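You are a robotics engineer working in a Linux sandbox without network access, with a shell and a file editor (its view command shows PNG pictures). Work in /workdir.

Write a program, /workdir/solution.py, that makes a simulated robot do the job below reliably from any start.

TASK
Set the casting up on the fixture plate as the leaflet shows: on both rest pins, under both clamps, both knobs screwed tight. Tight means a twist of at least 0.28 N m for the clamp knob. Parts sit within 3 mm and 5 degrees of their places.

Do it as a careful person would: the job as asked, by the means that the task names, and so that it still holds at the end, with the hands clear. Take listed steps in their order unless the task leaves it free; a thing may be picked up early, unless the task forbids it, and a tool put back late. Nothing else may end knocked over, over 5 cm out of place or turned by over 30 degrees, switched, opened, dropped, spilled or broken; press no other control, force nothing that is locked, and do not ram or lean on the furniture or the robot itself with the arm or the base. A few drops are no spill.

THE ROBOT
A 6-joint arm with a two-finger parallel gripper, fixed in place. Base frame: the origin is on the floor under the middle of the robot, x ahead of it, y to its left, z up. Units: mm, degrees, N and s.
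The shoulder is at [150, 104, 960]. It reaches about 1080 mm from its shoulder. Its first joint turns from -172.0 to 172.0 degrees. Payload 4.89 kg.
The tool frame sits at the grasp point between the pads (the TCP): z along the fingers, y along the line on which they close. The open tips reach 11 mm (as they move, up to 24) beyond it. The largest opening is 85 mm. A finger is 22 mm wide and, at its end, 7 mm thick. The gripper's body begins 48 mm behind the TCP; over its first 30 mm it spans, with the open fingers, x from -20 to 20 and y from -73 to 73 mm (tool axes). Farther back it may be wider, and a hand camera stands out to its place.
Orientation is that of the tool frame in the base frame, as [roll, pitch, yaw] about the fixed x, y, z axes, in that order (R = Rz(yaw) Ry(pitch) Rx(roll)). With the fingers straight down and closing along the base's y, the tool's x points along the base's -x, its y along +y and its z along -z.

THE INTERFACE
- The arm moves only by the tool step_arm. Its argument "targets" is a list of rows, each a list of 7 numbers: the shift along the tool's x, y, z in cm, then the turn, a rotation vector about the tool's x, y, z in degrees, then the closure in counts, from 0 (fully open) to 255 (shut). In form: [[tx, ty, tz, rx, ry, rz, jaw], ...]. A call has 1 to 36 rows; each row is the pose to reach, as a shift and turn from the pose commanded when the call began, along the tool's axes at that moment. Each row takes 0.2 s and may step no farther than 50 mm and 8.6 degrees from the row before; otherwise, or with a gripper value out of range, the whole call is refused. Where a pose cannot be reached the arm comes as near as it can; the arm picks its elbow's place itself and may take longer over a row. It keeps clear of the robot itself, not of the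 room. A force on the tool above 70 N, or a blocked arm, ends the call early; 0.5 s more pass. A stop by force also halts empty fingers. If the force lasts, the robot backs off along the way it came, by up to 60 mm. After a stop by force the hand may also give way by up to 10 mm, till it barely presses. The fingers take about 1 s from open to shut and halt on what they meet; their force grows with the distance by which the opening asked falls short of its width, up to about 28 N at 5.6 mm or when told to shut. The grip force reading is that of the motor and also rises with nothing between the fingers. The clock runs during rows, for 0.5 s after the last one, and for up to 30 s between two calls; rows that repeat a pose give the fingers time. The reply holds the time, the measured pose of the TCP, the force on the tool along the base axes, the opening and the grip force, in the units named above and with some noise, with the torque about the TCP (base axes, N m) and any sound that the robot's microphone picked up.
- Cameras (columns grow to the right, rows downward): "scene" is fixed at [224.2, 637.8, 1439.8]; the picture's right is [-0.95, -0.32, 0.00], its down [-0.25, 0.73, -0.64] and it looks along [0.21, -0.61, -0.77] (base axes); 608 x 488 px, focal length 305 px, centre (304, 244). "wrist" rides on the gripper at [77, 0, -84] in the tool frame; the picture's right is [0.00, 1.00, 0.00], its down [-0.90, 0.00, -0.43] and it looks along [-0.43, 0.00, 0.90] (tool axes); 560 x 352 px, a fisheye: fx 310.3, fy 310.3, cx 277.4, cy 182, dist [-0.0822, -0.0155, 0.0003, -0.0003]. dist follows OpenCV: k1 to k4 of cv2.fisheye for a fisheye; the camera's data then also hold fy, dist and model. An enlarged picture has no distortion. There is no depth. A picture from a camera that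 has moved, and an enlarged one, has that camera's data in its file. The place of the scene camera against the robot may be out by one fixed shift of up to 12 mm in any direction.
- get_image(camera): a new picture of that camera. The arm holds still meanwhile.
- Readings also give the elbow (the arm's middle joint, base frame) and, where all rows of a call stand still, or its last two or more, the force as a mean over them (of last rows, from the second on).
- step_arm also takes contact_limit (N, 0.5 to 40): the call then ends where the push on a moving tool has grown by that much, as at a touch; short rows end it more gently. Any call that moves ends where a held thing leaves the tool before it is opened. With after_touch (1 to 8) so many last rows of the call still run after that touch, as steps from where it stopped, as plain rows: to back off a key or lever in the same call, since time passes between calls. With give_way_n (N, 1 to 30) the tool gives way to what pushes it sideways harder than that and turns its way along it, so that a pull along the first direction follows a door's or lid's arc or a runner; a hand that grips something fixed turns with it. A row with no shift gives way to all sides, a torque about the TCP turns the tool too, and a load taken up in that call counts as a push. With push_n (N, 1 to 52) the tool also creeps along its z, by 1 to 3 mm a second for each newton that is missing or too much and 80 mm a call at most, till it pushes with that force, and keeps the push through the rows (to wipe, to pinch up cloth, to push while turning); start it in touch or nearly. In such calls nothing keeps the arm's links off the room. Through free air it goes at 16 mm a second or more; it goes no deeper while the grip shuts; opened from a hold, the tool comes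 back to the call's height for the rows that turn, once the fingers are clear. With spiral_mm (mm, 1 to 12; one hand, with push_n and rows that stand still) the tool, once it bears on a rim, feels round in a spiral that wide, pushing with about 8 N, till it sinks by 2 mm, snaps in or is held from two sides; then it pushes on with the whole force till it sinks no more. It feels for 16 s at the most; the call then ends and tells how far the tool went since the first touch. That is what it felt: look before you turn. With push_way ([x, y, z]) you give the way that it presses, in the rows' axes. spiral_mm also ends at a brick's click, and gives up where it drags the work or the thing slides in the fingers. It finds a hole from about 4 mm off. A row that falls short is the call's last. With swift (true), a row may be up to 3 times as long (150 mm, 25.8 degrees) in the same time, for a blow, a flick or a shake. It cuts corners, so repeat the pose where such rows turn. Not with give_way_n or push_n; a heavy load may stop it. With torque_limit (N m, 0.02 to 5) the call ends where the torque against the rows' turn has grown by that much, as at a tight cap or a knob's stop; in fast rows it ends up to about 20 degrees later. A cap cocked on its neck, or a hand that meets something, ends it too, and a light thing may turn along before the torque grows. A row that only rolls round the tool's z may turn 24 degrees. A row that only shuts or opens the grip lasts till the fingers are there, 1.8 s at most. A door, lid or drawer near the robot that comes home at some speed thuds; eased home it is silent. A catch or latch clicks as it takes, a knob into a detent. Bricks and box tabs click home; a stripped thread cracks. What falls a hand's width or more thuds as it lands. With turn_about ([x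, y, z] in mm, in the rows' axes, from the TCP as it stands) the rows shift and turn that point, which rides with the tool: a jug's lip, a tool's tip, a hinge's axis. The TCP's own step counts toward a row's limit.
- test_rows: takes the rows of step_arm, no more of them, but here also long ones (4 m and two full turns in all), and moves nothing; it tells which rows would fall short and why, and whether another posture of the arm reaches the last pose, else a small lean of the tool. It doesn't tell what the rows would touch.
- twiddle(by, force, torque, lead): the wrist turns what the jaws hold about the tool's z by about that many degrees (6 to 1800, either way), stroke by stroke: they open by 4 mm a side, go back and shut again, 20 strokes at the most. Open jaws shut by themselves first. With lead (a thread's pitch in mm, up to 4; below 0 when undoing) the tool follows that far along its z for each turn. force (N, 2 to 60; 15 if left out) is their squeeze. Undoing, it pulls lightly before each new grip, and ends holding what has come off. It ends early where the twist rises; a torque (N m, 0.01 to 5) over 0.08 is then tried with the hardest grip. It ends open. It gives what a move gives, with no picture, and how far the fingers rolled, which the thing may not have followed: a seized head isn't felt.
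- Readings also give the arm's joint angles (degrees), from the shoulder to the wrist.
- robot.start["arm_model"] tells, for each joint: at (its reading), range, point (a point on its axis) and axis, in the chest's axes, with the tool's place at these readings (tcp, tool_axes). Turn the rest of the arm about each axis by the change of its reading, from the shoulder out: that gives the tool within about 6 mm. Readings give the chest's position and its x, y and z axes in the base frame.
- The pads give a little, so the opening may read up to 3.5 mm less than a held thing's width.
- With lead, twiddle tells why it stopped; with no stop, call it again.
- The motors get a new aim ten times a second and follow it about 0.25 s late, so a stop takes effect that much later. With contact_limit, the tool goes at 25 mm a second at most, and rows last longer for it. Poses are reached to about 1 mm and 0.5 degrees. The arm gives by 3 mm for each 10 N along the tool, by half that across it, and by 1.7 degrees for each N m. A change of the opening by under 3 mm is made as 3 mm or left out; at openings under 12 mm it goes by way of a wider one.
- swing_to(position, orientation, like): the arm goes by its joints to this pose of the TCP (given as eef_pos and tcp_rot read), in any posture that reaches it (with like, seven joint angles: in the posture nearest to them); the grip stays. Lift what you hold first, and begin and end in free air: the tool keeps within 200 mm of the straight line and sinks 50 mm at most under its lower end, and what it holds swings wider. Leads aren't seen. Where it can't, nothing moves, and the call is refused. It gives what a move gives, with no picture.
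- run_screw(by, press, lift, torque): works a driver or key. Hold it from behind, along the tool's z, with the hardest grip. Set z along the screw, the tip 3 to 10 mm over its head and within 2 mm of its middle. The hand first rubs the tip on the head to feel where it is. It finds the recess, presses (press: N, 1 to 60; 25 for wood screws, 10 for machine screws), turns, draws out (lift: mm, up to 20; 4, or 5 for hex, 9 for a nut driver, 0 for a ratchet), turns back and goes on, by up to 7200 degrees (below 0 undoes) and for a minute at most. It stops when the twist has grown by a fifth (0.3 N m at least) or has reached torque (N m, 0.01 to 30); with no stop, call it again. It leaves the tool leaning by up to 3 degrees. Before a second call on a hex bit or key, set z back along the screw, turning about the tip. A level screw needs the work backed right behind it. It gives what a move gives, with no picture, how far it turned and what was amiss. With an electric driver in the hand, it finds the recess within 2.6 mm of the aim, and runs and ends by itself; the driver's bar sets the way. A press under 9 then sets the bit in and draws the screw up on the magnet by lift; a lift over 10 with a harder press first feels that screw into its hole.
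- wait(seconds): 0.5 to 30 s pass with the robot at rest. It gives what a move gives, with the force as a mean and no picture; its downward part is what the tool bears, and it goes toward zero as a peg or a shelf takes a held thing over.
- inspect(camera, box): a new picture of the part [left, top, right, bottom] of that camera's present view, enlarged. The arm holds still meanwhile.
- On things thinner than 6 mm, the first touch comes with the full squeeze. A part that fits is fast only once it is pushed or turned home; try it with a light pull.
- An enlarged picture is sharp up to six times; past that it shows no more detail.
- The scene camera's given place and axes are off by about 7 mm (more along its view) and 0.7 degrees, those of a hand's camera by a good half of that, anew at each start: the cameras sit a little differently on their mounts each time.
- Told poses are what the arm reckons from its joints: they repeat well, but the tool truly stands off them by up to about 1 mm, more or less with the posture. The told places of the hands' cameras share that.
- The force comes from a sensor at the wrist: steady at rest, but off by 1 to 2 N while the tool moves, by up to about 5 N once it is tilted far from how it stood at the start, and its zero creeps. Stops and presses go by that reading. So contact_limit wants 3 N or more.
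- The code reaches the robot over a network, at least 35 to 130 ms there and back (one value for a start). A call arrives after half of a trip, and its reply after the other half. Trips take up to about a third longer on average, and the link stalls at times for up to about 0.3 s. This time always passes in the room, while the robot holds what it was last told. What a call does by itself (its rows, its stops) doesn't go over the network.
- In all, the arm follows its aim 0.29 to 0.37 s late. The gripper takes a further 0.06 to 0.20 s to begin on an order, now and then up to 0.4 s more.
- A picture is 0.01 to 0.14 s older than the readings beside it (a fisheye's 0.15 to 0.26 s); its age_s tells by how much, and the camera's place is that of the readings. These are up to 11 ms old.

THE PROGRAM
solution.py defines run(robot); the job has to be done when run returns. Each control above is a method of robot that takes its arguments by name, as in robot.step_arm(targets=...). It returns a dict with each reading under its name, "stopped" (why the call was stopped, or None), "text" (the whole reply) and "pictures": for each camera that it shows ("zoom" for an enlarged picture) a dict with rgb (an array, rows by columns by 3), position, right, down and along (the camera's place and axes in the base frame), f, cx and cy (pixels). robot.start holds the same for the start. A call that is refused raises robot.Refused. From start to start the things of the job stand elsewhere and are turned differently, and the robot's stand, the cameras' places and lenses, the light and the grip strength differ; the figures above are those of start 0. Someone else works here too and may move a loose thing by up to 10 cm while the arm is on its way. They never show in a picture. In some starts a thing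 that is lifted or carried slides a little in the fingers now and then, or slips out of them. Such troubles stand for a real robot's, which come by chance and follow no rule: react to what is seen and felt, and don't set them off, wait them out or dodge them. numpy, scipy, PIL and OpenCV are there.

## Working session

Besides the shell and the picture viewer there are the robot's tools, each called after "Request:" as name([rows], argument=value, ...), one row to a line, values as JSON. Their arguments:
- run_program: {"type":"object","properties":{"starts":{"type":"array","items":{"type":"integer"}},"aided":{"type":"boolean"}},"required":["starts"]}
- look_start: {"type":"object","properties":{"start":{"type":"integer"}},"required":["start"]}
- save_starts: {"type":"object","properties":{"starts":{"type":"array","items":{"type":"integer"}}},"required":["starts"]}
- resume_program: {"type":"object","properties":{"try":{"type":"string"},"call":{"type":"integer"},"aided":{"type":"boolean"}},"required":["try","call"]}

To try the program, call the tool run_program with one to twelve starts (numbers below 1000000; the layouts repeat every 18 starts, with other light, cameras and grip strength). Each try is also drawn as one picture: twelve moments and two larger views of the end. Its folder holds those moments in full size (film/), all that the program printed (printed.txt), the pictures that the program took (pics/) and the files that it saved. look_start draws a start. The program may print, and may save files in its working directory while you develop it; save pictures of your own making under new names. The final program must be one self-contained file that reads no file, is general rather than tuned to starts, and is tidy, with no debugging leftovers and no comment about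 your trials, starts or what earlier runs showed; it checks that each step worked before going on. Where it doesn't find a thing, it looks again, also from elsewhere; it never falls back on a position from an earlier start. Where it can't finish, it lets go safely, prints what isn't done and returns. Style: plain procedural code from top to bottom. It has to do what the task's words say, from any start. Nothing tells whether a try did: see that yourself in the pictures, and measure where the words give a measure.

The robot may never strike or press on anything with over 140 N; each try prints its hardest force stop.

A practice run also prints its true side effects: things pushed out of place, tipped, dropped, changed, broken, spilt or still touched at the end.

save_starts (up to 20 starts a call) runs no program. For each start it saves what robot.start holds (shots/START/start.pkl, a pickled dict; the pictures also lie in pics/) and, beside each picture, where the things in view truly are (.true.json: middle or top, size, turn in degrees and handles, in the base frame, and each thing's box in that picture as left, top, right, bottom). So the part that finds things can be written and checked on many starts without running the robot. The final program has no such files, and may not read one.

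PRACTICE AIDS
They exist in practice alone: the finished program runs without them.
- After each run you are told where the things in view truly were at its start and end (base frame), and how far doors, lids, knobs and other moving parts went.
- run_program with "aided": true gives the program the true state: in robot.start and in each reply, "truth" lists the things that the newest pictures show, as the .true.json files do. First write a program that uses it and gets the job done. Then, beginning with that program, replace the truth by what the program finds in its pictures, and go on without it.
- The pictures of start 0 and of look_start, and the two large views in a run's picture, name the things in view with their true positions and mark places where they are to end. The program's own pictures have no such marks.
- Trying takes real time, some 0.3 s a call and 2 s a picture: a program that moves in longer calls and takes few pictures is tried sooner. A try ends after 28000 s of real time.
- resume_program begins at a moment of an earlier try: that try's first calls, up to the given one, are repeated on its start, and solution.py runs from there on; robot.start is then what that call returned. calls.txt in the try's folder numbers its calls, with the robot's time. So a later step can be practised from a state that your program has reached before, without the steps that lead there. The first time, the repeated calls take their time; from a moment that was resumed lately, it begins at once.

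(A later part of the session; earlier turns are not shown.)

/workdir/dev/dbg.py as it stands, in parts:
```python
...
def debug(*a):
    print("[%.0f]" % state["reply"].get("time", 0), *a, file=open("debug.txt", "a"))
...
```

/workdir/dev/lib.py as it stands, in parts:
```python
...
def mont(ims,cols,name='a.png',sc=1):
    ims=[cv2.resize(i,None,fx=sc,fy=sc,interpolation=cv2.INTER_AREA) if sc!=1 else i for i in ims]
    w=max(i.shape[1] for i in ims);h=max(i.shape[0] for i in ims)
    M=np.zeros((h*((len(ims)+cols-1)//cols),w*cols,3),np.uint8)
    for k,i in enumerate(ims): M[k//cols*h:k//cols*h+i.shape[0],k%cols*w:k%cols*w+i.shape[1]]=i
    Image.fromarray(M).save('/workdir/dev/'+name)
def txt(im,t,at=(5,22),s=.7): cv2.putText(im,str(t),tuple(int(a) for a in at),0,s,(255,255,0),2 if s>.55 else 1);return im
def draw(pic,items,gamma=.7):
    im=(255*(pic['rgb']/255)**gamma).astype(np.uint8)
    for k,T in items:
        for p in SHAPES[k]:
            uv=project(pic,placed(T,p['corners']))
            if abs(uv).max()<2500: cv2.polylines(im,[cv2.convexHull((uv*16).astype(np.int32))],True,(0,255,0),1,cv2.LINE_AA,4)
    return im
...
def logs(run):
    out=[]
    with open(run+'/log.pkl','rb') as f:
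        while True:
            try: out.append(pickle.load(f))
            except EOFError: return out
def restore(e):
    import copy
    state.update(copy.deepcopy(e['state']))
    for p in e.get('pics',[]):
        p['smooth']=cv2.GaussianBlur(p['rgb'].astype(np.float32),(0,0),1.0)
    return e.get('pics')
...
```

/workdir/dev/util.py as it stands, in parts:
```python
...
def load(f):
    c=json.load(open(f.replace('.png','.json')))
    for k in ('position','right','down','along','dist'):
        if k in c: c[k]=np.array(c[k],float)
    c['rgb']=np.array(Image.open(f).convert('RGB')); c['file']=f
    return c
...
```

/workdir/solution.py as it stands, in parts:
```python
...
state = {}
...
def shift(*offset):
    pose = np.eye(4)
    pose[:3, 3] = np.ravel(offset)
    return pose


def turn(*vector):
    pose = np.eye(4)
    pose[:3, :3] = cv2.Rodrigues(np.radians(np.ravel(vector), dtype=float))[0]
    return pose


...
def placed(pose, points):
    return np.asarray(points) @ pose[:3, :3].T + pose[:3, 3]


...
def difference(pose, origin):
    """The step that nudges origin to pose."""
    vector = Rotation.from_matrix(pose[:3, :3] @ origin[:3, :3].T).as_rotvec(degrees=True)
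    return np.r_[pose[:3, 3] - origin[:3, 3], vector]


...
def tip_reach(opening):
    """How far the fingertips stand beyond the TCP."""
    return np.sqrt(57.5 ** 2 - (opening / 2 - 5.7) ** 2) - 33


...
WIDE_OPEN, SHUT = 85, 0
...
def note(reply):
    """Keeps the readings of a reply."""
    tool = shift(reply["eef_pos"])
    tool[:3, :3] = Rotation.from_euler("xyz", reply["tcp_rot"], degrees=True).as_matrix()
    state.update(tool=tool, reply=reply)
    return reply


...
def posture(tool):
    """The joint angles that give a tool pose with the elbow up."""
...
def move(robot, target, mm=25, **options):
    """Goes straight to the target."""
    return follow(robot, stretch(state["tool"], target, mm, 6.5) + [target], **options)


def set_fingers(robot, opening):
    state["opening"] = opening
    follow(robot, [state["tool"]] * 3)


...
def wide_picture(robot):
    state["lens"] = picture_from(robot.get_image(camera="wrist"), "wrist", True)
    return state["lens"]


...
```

View /workdir/runs/008_start1/film.png

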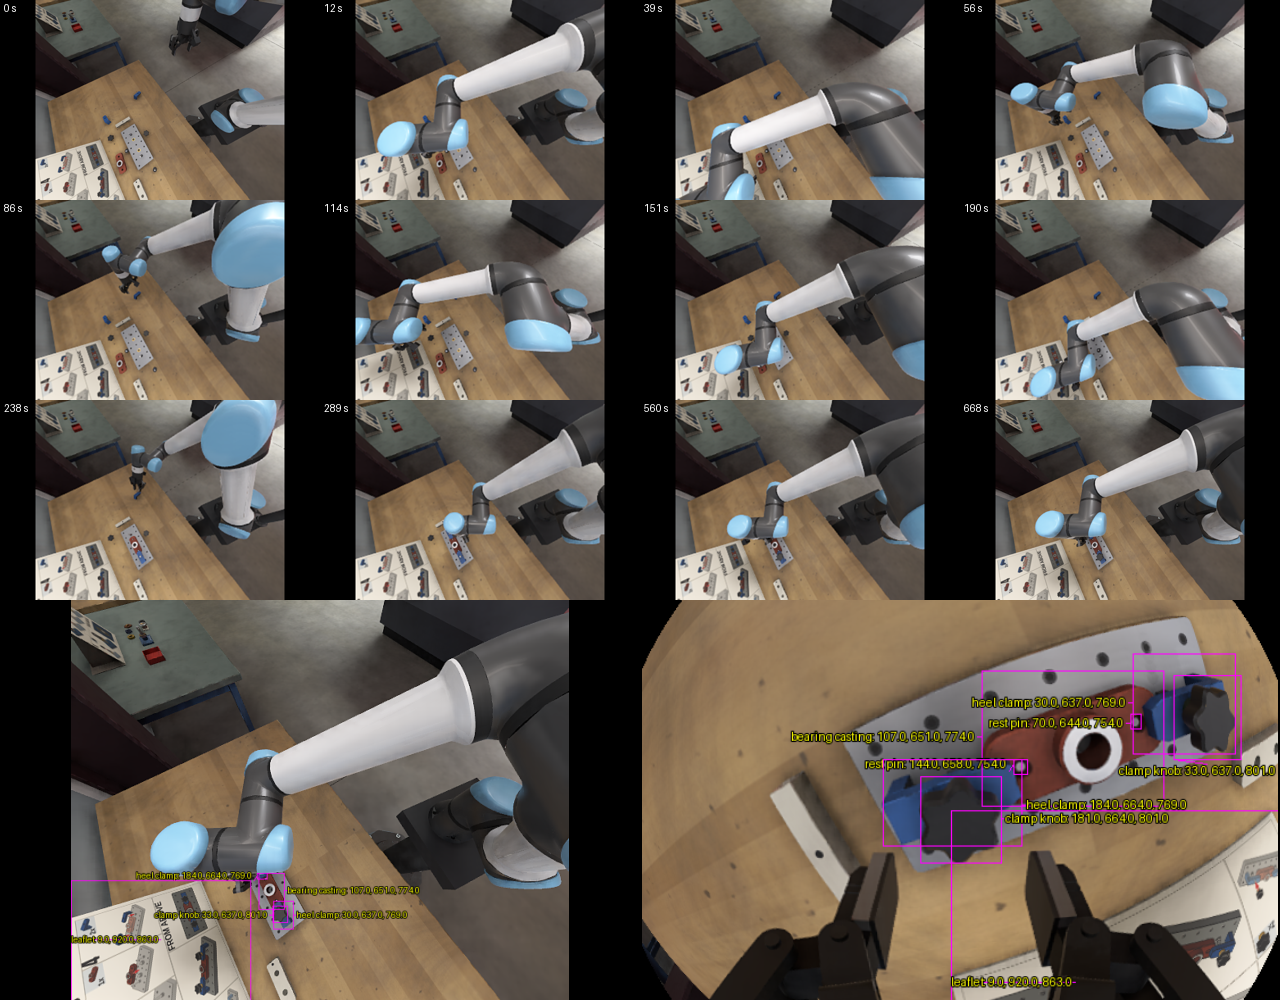

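```bash
cd /workdir/dev; export OMP_NUM_THREADS=1 OPENBLAS_NUM_THREADS=1; cat > v_tag.py <<'E'
from lib import *
tag=sys.argv[1];kinds=sys.argv[2].split(',');ims=[]
for r in sys.argv[3:]:
    for e in logs('/workdir/runs/'+r):
        if e['tag']==tag and (kinds==['all'] or (e.get('thing') or {}).get('kind','none') in kinds):
            for p in restore(e): ims.append(txt(draw(p,[(e['thing']['kind'],e['thing']['pose'])] if e.get('thing') else []),r[9:]+' t%d'%e['state']['reply']['time']))
print(len(ims));mont(ims[:24],4 if len(ims)<13 else 6,sc=.75 if len(ims)<13 else .5)
E
python v_tag.py hand pin 008_start1 008_start5; grep -v -E '^(chest|elbow|joint|tcp_rot|eef_pos|contact_f|torque|grip_w|finger_f|time)' ../runs/008_start5/debug.txt | grep -E 'hover|\] in [sN]|spiral|seated|tw |rolled' | sed 's/the force on the tool changed.*tool got//' | cut -c1-250; grep -A22 'time: 470' ../runs/008_start1/debug.txt | cut -c1-200
```

```text
12
[138] hover None [-0.8  0.   0.1] [-0.01 -0.1   0.  ] 23.9 [-0.18  0.32 21.64 -0.28  0.1  -0.22]
[140] in None [ 0.1 -0.4  2.1] [ 0.09  0.01 -0.01] 23.9 [-0.1  -0.36  0.15  0.21  0.04  0.28]
[145] seated [ 0.03  0.04  0.48 -0.28  0.16 -3.37] 1.0 err [ 0.18 -1.5   0.01] tilt 0.0/0
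[159] hover None [-0.4  0.1 -0.5] [-0.04 -0.05  0.  ] 23.9 [-0.07 -0.19 20.9  -0.08  0.23 -0.15]
[161] in None [-0.9 -0.6  1.4] [ 0.05 -0.02  0.  ] 23.9 [ 0.47  0.08  0.2   0.05 -0.26 -0.15]
[166] seated [ 0.01  0.    0.22 -0.04  0.08 -2.28] 0.9893617021276596 err [ 0.02 -0.64  0.01] tilt 0.0/0
[185] hover None [-0.3 -0.3 -5. ] [ 0.03 -0.04  0.  ] 41.1 [ 0.18  0.12 19.78 -0.18 -0.44  0.15]
[187] in None [ 0.4 -0.7 -1.7] [ 0.03 -0.1  -0.02] 41.1 [-0.24  0.19  0.47 -0.28  0.06  0.15]
[192] seated [-0.21  0.07  0.25 -0.62 -0.13  0.08] 0.9657142857142857 err [ 0.1  -1.07  0.01] tilt 0.0/0
[211] hover None [-0.1  0.1 -1.8] [-0.02 -0.03 -0.02] 26.0 [-0.32 -0.56 30.99 -0.26  0.17 -0.13]
[215] in stopped in row 14:  [-1.   0.1 -2.9] [-0.04 -0.04 -0.02] 26.0 [-0.24  0.25  1.22  0.34 -0.03 -0.13]
[219] seated [ 0.02  0.01  0.07 -0.21 -5.11 -0.54] 0.9349112426035503 err [ 0.26 -1.07 -0.49] tilt 0.0/0
[237] hover None [-0.6  0.1 -2.5] [-0.02 -0.07  0.  ] 26.0 [ 0.03  0.56 31.32  0.42 -0.06 -0.18]
[241] in None [-0.5 -0.8  0.7] [ 0.06 -0.08 -0.02] 26.0 [-0.18  0.14  0.03 -0.08 -0.16 -0.28]
[245] seated [0.03 0.   0.09 0.14 0.39 0.3 ] 0.9263803680981595 err [-0.06 -1.07 -0.49] tilt 0.0/0
[260] hover None [ 0.1  0.  -0.4] [ 0.    0.   -0.02] 36.4 [-0.07 -0.47 19.02  0.06  0.47  0.12]
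[261] in stopped in row 7:  [-0.9  0.5  0.3] [-0.09 -0.12 -0.04] 35.9 [-0.31  0.15  8.21  0.21 -0.08  0.03]
[329] tw None [-0.5 -0.1 -0.7] [ 0.   -0.09 -0.01] 54.1 [   0.39   -1.44    4.1    -1.86   -2.34 -150.34]
fingers rolled: 1050.0
[394] tw None [-0.4  0.1 -0.3] [-0.03 -0.07 -0.02] 54.1 [  -0.99   -0.67    1.39   -2.02   -1.87 -150.74]
fingers rolled: 900.0
[429] tw the twist at the wrist rose to the torque asked for [-0.6 -0.2 -0.3] [ 0.02 -0.09 -0.03] 54.1 [ -0.58  -0.34   1.8    0.45  -0.44 -16.17]
fingers rolled: 204.0
[433] seated [  0.04  -0.03   0.97   0.02   0.81 -16.79] 0.9875 err [ 0.26 -0.87 -0.49] tilt 0.0/0
[448] hover None [-0.3  0.  -0.7] [-0.01 -0.05 -0.01] 35.9 [ 0.17  0.   19.15 -0.19  0.21 -0.25]
[450] in stopped in row 8:  [-0.6  0.2  0.4] [ 0.02 -0.11 -0.01] 35.9 [ 0.04 -0.18  7.95 -0.03 -0.12 -0.25]
[516] tw None [ 0.  -0.6 -0.4] [ 0.08 -0.01 -0.02] 54.1 [  -0.59    0.04    5.26   -1.63   -0.66 -159.85]
fingers rolled: 1060.0
[581] tw None [-0.5 -0.5  0.5] [ 0.07 -0.07 -0.03] 54.1 [  -0.37    0.51    2.56   -0.75    0.08 -159.75]
fingers rolled: 900.0
[616] tw the twist at the wrist rose to the torque asked for [-1.1 -0.6  0. ] [ 0.08 -0.15 -0.01] 54.1 [ -0.29  -0.58   2.56  -0.57   0.68 -16.35]
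fingers rolled: 203.0
[620] seated [  0.02  -0.04   0.64   0.49   0.17 -16.88] 0.9906542056074766 err [-0.05 -0.27 -0.49] tilt 0.0/0
[470] time: 470.3
eef_pos: [33.6, 637.3, 826.1]
tcp_rot: [-179.7, 1.4, -65.8]
contact_force: [0.7, -0.5, -0.2]
mean force: [0.64, -0.7, -0.04]
torque: [0.07, 0.09, 0.02]
grip_width: 54.1
finger_force: 0.0
joint angles: [80.1, 31.4, 0.0, 99.5, 132.3, 89.5, -34.1]
elbow: [91.0, 220.0, 1322.9]
chest position: [-0.1, -0.1, 959.9]
chest axes: [[1.0, 0.0, 0.0], [0.0, 1.0, 0.0], [0.0, 0.0, 1.0]]
fingers rolled: 230.0
strokes: 4
stopped: the twist at the wrist rose to the torque asked for
[475] seated [ -0.04  -0.07   0.35   1.83   0.29 -16.56] 0.9904761904761905 err [0.05 1.32 0.83] tilt 0.0/0
[475] knob grip 0 0.0 48 48
[478] check [-0.17  0.13  0.08  0.02 -0.19  0.13] 0.8991596638655462
[481] down None [ 0.9 -0.2  0.6] [0.01 0.11 0.02] 48.1 
[483] shut None [ 0.7 -0.1  0.7] [-0.02  0.11  0.03] 35.9 
[483] in hand knob [ 0.23  1.16 -0.66 -0.02  0.62  0.25] 0.97 err [0.62 0.5  1.02] tilt 0.7/0 err [-0.39  1.05  1.69] tilt 1.0/0
[485] in hand knob [-0.19  0.98 -0.69  0.01  0.45  0.29] 1.0 err [ 0.22 -0.1   1.72] tilt 0.7/0 err [-0.45  0.67  2.42] tilt 0.8/0
[488] in hand knob [ 0.16  1.02 -0.49 -0.01  0.49  0.21] 0.98 err [-0.05  0.43  1.53] tilt 0.3/1 err [-0.74  1.18  2.01] tilt 0.8/1
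```

View /workdir/dev/a.png

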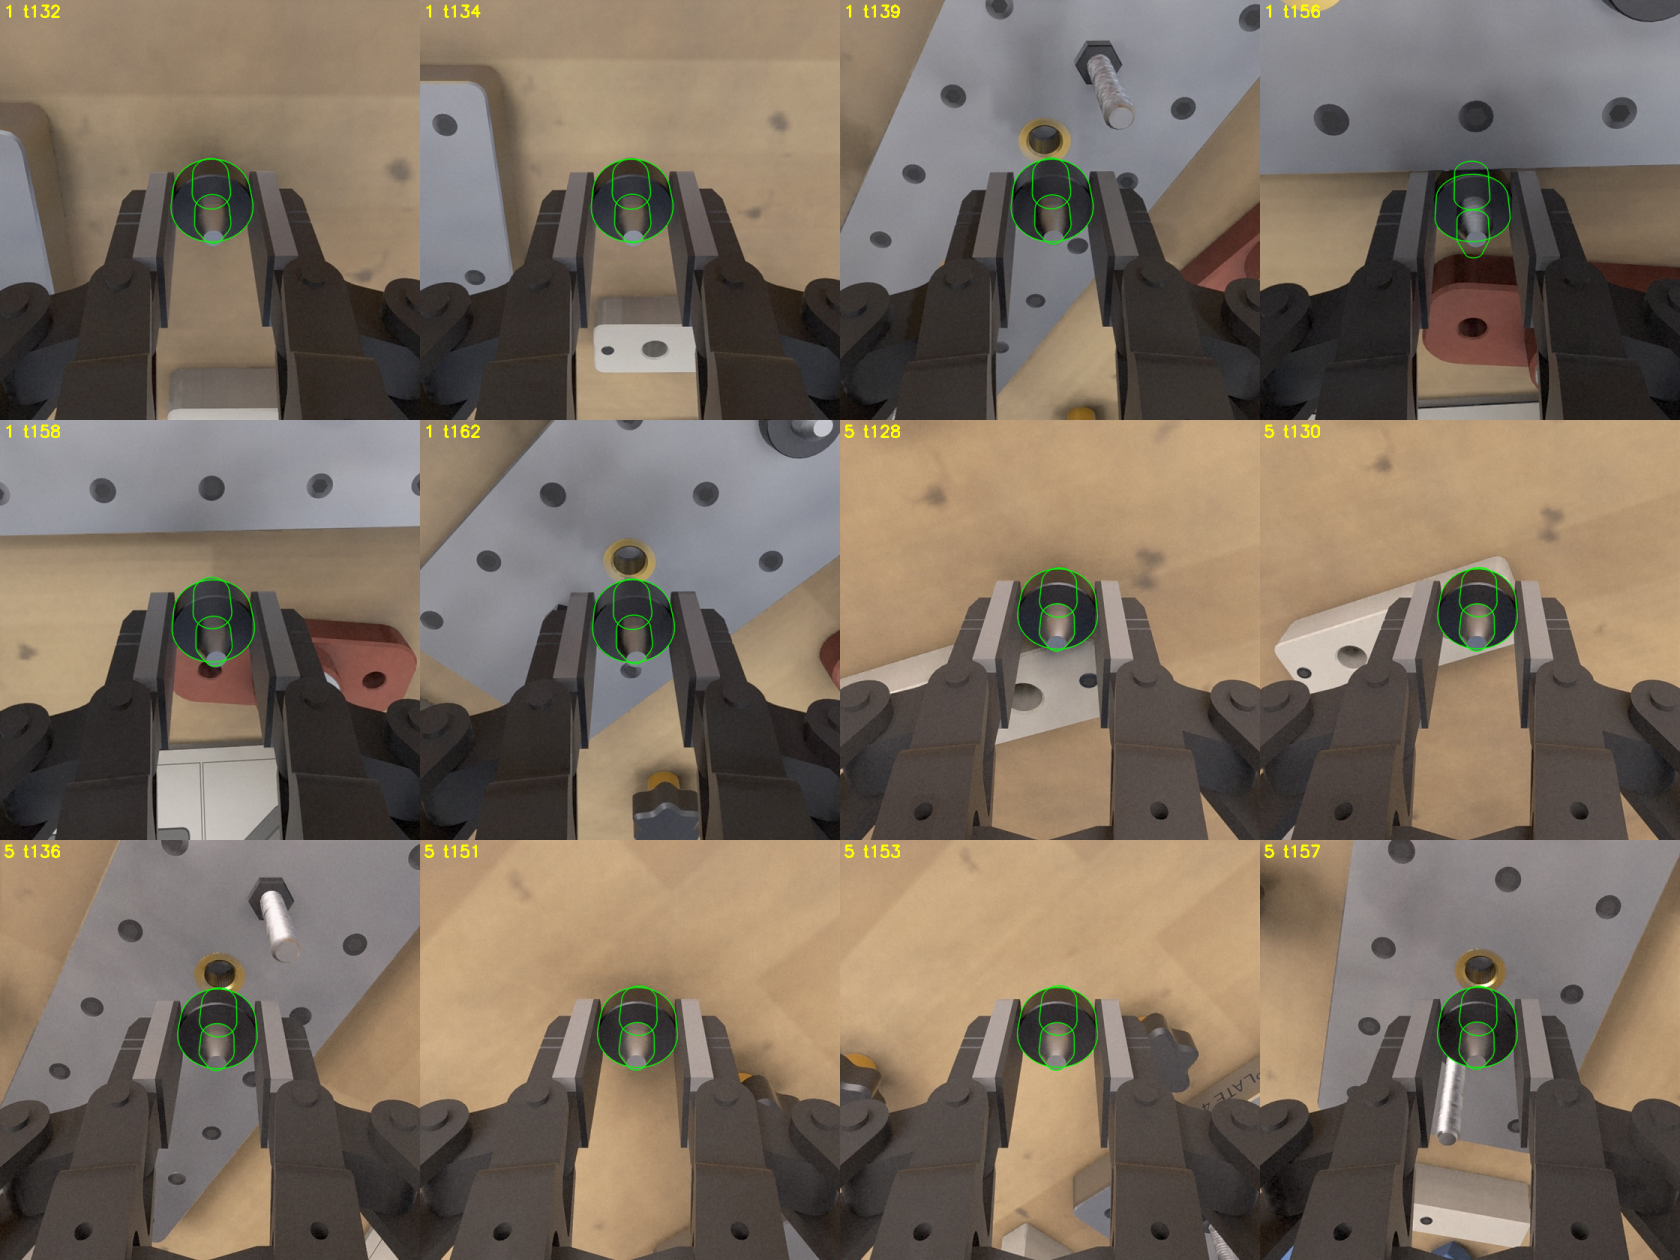

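```bash
cd /workdir; tail -8 runs/008_start1/calls.txt | cut -c1-150; cat > dev/run_x2.py <<'E'
def run(robot):
    f = open("/workdir/runs/008_start1/log.pkl", "rb")
    while True:
        try: e = _pk.load(f)
        except EOFError: break
    state.update(e["state"])
    note(robot.wait(seconds=0.5)); wide_picture(robot)
    P = state["things"][0]["pose"]
    T0 = state["tool"]
    jaw = 255 - 3 * 54
    cmd = np.zeros(3)
    for d in [(0,0,0)]*3 + [(0,0,-5),(0,0,0),(0,0,0),(0,0,5),(0,0,0),(0.3,0,0),(0.3,0,0),(0.3,0,0),(-0.9,0,0),(20,0,0),(0,0,0),(-20,0,0),(0,0,0),(0,20,0),(0,-20,0),(0,0,-20),(0,0,20),(0,0,-20),(0,0,20)]:
        cmd += d
        note(robot.step_arm(targets=[[d[0]/10,d[1]/10,d[2]/10,0,0,0,jaw]]*2))
        debug(d, difference(inv(T0) @ state["tool"], shift(cmd)))
    knob = e["thing"]["pose"]
    yaw = np.degrees(np.arctan2(knob[1,0],knob[0,0]))
    c = placed(P, [75,0,37])
    ts = [shift(c) @ turn(0,0,yaw+s) @ shift(0,0,20) @ turn(0,180,0) @ shift(0,0,9-tip_reach(36)) for s in range(0,360,60)]
    t = min(ts, key=lambda t: abs(posture(t)[6] + 90))
    state["opening"] = 54
    move(robot, t @ shift(0,0,-40)); move(robot, t, contact_limit=8)
    set_fingers(robot, SHUT)
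    T0 = state["tool"]
    for k in range(40):
        r = note(robot.step_arm(targets=[[0,0,0,0,0,0.5 if k < 12 else 3,255]]*3))
        y = ""
        if k % 3 == 0:
            wide_picture(robot); y = [(t["yaw"]) for t in state["truth"] if "cl" in t["name"]]
        debug(k, difference(inv(T0) @ state["tool"], np.eye(4))[5].round(1), r["torque"], r["contact_force"], r["grip_width"], r["stopped"], y, [v for a, v in r.items() if "sound" in a or "hear" in a])
    debug(r["text"])
E
cat src/[0-9]*.py dev/dbg.py dev/run_x2.py > solution.py
```

```text
163 491.0 s step_arm
164 559.7 s twiddle
165 626.1 s twiddle
166 663.0 s twiddle
167 664.7 s step_arm
168 666.6 s step_arm
169 667.6 s wait
170 667.7 s inspect
```

Request:
resume_program(try="008_start1", call=169, aided=true)

```text
start 1: the program ran to its end; ended at 753 s after 81 calls; force stops 0; side effects: fx knob1 is still touched; picture: runs/009_start1/film.png
truly, at the start (base frame, mm): bearing casting middle [48.0, 771.0, 745.0], turned 4.0 degrees; rest pin middle [-66.0, 588.0, 747.0], turned -163.0 degrees; heel clamp middle [358.0, 805.0, 738.0], turned -158.0 degrees; rest pin middle [97.0, 717.0, 747.0], turned 106.0 degrees; heel clamp middle [462.0, 531.0, 738.0], turned 128.0 degrees; clamp knob middle [148.0, 566.0, 744.0], turned -89.0 degrees; clamp knob middle [216.0, 797.0, 744.0], turned -62.0 degrees
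truly, at the end (base frame, mm): bearing casting middle [107.0, 651.0, 774.0], turned 10.0 degrees; rest pin middle [70.0, 644.0, 754.0], turned 136.0 degrees; heel clamp middle [30.0, 637.0, 769.0], turned -171.0 degrees; rest pin middle [144.0, 658.0, 754.0], turned 63.0 degrees; heel clamp middle [184.0, 664.0, 769.0], turned 8.0 degrees; clamp knob middle [33.0, 637.0, 801.0], turned -126.0 degrees; clamp knob middle [181.0, 664.0, 801.0], turned -143.0 degrees; leaflet middle [9.0, 920.0, 863.0], turned 13.0 degrees
```

```bash
cd /workdir; cut -c1-170 runs/009_start1/debug.txt
```

```text
[670] (0, 0, 0) [ 0. -0.  0.  0.  0.  0.]
[671] (0, 0, 0) [ 0. -0.  0.  0.  0.  0.]
[672] (0, 0, 0) [ 0. -0.  0.  0.  0.  0.]
[674] (0, 0, -5) [-0.17 -0.03  0.3   0.    0.    0.  ]
[675] (0, 0, 0) [-0.17 -0.03  0.4   0.    0.    0.  ]
[676] (0, 0, 0) [-0.17 -0.03  0.4   0.    0.    0.  ]
[677] (0, 0, 5) [-0.09  0.02 -0.5   0.    0.    0.  ]
[678] (0, 0, 0) [-0.09  0.02 -0.6   0.    0.    0.  ]
[679] (0.3, 0, 0) [-0.39  0.02 -0.6   0.    0.    0.  ]
[680] (0.3, 0, 0) [-0.69  0.02 -0.6   0.    0.    0.  ]
[681] (0.3, 0, 0) [-0.99  0.02 -0.6   0.    0.    0.  ]
[682] (-0.9, 0, 0) [-0.09  0.02 -0.6   0.    0.    0.  ]
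[683] (20, 0, 0) [-0.77 -0.61  0.2   0.   -0.1  -0.  ]
[684] (0, 0, 0) [-0.87 -0.59  0.2   0.    0.    0.  ]
[685] (-20, 0, 0) [-0.26 -0.25  0.2   0.    0.    0.  ]
[686] (0, 0, 0) [-0.24 -0.15  0.1   0.    0.    0.  ]
[687] (0, 20, 0) [-0.41  0.17  0.3   0.1  -0.    0.  ]
[688] (0, -20, 0) [-0.  -0.   0.1  0.   0.   0. ]
[690] (0, 0, -20) [-0.86 -0.07  0.19  0.   -0.1  -0.  ]
[690] (0, 0, 20) [-0.53 -0.09 -0.21  0.    0.    0.  ]
[692] (0, 0, -20) [-0.21  0.09  0.4   0.   -0.1  -0.  ]
[693] (0, 0, 20) [-0.65 -0.16 -0.41  0.    0.    0.  ]
[701] 0 0.1 [0.67, -0.16, 0.09] [2.3, 0.9, 0.6] 35.9 None [-171.0, 8.0, -126.0, -103.0] []
[702] 1 0.5 [-0.42, 0.78, 0.38] [1.5, 0.2, 0.5] 35.9 None  []
[704] 2 1.0 [-0.39, 0.35, 0.57] [-0.6, -2.0, 2.3] 35.9 None  []
[705] 3 1.5 [0.57, 0.09, 0.2] [2.7, 0.9, 0.6] 35.9 None [-171.0, 8.0, -126.0, -105.0] []
[706] 4 2.0 [0.44, -0.68, 0.39] [-1.0, -2.4, -0.1] 35.9 None  []
[708] 5 2.4 [0.5, -0.22, 0.18] [1.6, 0.1, 0.5] 35.9 None  []
[709] 6 2.9 [0.41, -0.67, 0.37] [-0.6, -2.2, 0.4] 36.4 None [-171.0, 8.0, -126.0, -106.0] []
[710] 7 3.4 [-0.35, 0.88, 0.39] [1.8, 0.3, 0.5] 36.4 None  []
[712] 8 3.8 [0.11, -0.58, 0.55] [-1.7, -3.2, 2.4] 36.4 None  []
[713] 9 4.3 [-0.25, 0.87, 0.3] [2.7, 1.4, 0.3] 36.4 None [-171.0, 8.0, -126.0, -107.0] []
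[714] 10 4.7 [0.03, 0.69, 0.2] [3.0, 1.3, 0.3] 36.4 None  []
[716] 11 5.2 [0.49, -0.78, 0.35] [0.1, -1.6, 0.0] 36.4 None  []
[717] 12 8.0 [-0.32, 0.7, 0.76] [0.9, -1.0, 1.4] 36.4 None [-171.0, 8.0, -126.0, -110.0] []
[718] 13 10.8 [0.05, 0.82, 0.48] [3.4, 1.1, 0.2] 36.4 None  []
[719] 14 13.6 [-0.12, 1.0, 0.71] [1.5, -0.5, 0.6] 36.4 None  []
[721] 15 16.7 [0.16, -0.88, 0.84] [-1.0, -1.9, 0.2] 36.4 None [-171.0, 8.0, -126.0, -118.0] []
[722] 16 19.7 [-0.07, -0.35, 1.03] [-1.3, -2.2, 1.5] 36.9 None  []
[723] 17 22.6 [0.04, -0.66, 1.01] [-1.1, -1.6, 0.4] 36.9 None  []
[724] 18 25.4 [-0.08, -0.28, 0.71] [2.3, 0.5, 0.1] 36.9 None [-171.0, 8.0, -126.0, -126.0] []
[726] 19 28.3 [-0.02, -0.57, 1.11] [2.2, -0.9, 0.1] 36.9 None  []
[727] 20 31.2 [0.19, 0.58, 1.08] [0.6, -1.5, 0.5] 37.2 None  []
[729] 21 34.8 [0.19, 0.89, 0.41] [1.8, -1.5, -0.1] 37.2 None [-171.0, 8.0, -126.0, -133.0] []
[731] 22 37.3 [-0.01, -0.67, 0.85] [1.9, 1.2, -0.2] 37.7 None  []
[732] 23 40.3 [0.06, 0.38, 0.76] [3.4, -0.1, -0.1] 38.0 None  []
[733] 24 43.3 [0.21, 0.6, 0.78] [6.2, -1.6, 0.7] 38.5 None [-171.0, 8.0, -126.0, -136.0] []
[734] 25 46.4 [0.05, 0.03, 1.11] [3.2, 0.7, 0.2] 38.7 None  []
[736] 26 49.5 [0.27, 0.86, 0.6] [5.3, 0.2, 0.0] 38.7 None  []
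[737] 27 52.6 [0.23, 0.45, 0.61] [6.2, -0.9, 0.0] 39.3 None [-171.0, 8.0, -126.0, -139.0] []
[738] 28 55.8 [0.15, -0.06, 0.61] [4.1, -0.5, -0.2] 39.3 None  []
[740] 29 58.6 [0.16, 0.49, 0.56] [6.2, -0.2, 0.3] 39.3 None  []
[741] 30 62.1 [0.2, 0.64, 0.48] [5.9, 0.2, 0.3] 39.3 None [-171.0, 8.0, -126.0, -140.0] []
[742] 31 64.9 [0.1, 0.02, 0.58] [6.5, 0.7, 0.3] 39.3 None  []
[744] 32 67.6 [-0.08, -0.36, 0.67] [3.3, -1.7, 0.5] 39.3 None  []
[745] 33 70.9 [0.21, 0.28, 0.57] [6.2, -1.4, 0.1] 39.3 None [-171.0, 8.0, -126.0, -142.0] []
[746] 34 73.6 [-0.24, -0.62, 0.62] [4.0, 0.3, 0.1] 39.3 None  []
[747] 35 77.0 [-0.03, -0.1, 0.51] [5.4, -1.9, 0.1] 39.3 None  []
[749] 36 80.0 [-0.16, -0.38, 0.51] [3.7, 0.7, -0.3] 39.3 None [-171.0, 8.0, -126.0, -143.0] []
[750] 37 83.2 [0.0, -0.1, 0.59] [2.9, -0.7, 0.6] 39.3 None  []
[751] 38 86.5 [0.17, 0.28, 0.48] [4.0, -0.9, 0.2] 38.7 None  []
[752] 39 89.4 [0.05, 0.08, 0.39] [2.9, -0.5, -0.2] 38.5 None [-171.0, 8.0, -126.0, -143.0] []
[752] time: 752.5
eef_pos: [180.8, 664.4, 823.6]
tcp_rot: [-179.9, 0.5, -133.1]
contact_force: [2.9, -0.5, -0.2]
mean force: [3.91, -1.09, -0.13]
torque: [0.05, 0.08, 0.39]
grip_width: 38.5
finger_force: 42.2
joint angles: [68.3, 36.0, 0.0, 91.6, 128.0, 90.3, 21.4]
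elbow: [146.1, 235.0, 1304.0]
joints allow a turn about the tool's z of: [150.0, -190.0]
chest position: [0.0, -0.1, 959.9]
chest axes: [[1.0, 0.0, -0.0001], [0.0, 1.0, 0.0], [0.0001, 0.0, 1.0]]
```

```bash
cd /workdir; python - <<'E'
s=open('dev/run_x2.py').read()
a=s.index('    for d in');b=s.index('    knob = ')
s=s[:a]+s[b:]
a=s.index('    set_fingers(robot, SHUT)')
s=s[:a]+'''    for by, tq in [(-90, 1), (200, .05), (200, .15), (200, .28), (200, .4), (200, .55), (200, .55), (200, .7), (200, .9)]:
        r = note(robot.twiddle(by=by, force=20, torque=tq, lead=1.25 * np.sign(by)))
        wide_picture(robot)
        debug(by, tq, r["fingers rolled"], r["strokes"], r["stopped"], [(t["yaw"]) for t in state["truth"] if "cl" in t["name"]], [l for l in r["text"].split("\\n")[12:] if "rolled" not in l and "stop" not in l and "stroke" not in l])
'''
open('dev/run_x3.py','w').write(s)
E
cat src/[0-9]*.py dev/dbg.py dev/run_x3.py > solution.py
```

```text
(no output)
```

Request:
resume_program(try="008_start1", call=169, aided=true)

```text
start 1: the program ran to its end; ended at 798 s after 22 calls; force stops 0; side effects: none; picture: runs/010_start1/film.png
truly, at the start (base frame, mm): bearing casting middle [48.0, 771.0, 745.0], turned 4.0 degrees; rest pin middle [-66.0, 588.0, 747.0], turned -163.0 degrees; heel clamp middle [358.0, 805.0, 738.0], turned -158.0 degrees; rest pin middle [97.0, 717.0, 747.0], turned 106.0 degrees; heel clamp middle [462.0, 531.0, 738.0], turned 128.0 degrees; clamp knob middle [148.0, 566.0, 744.0], turned -89.0 degrees; clamp knob middle [216.0, 797.0, 744.0], turned -62.0 degrees
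truly, at the end (base frame, mm): bearing casting middle [107.0, 651.0, 774.0], turned 10.0 degrees; heel clamp middle [30.0, 637.0, 769.0], turned -171.0 degrees; heel clamp middle [184.0, 664.0, 769.0], turned 8.0 degrees; clamp knob middle [33.0, 637.0, 801.0], turned -126.0 degrees; clamp knob middle [181.0, 664.0, 801.0], turned -128.0 degrees; leaflet middle [9.0, 920.0, 863.0], turned 13.0 degrees
```

```bash
cd /workdir; cut -c1-220 runs/010_start1/debug.txt
```

```text
[690] -90 1 -90.0 2 None [-171.0, 8.0, -126.0, -13.0] []
[706] 200 0.05 40.0 2 the twist at the wrist rose to the torque asked for [-171.0, 8.0, -126.0, -63.0] []
[719] 200 0.15 10.0 2 the twist at the wrist rose to the torque asked for [-171.0, 8.0, -126.0, -78.0] []
[733] 200 0.28 1.0 2 the twist at the wrist rose to the torque asked for [-171.0, 8.0, -126.0, -92.0] []
[746] 200 0.4 8.0 2 the twist at the wrist rose to the torque asked for [-171.0, 8.0, -126.0, -109.0] []
[759] 200 0.55 0.0 2 the twist at the wrist rose to the torque asked for [-171.0, 8.0, -126.0, -114.0] []
[772] 200 0.55 0.0 2 the twist at the wrist rose to the torque asked for [-171.0, 8.0, -126.0, -120.0] []
[785] 200 0.7 0.0 2 the twist at the wrist rose to the torque asked for [-171.0, 8.0, -126.0, -124.0] []
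[798] 200 0.9 0.0 2 the twist at the wrist rose to the torque asked for [-171.0, 8.0, -126.0, -128.0] []
```

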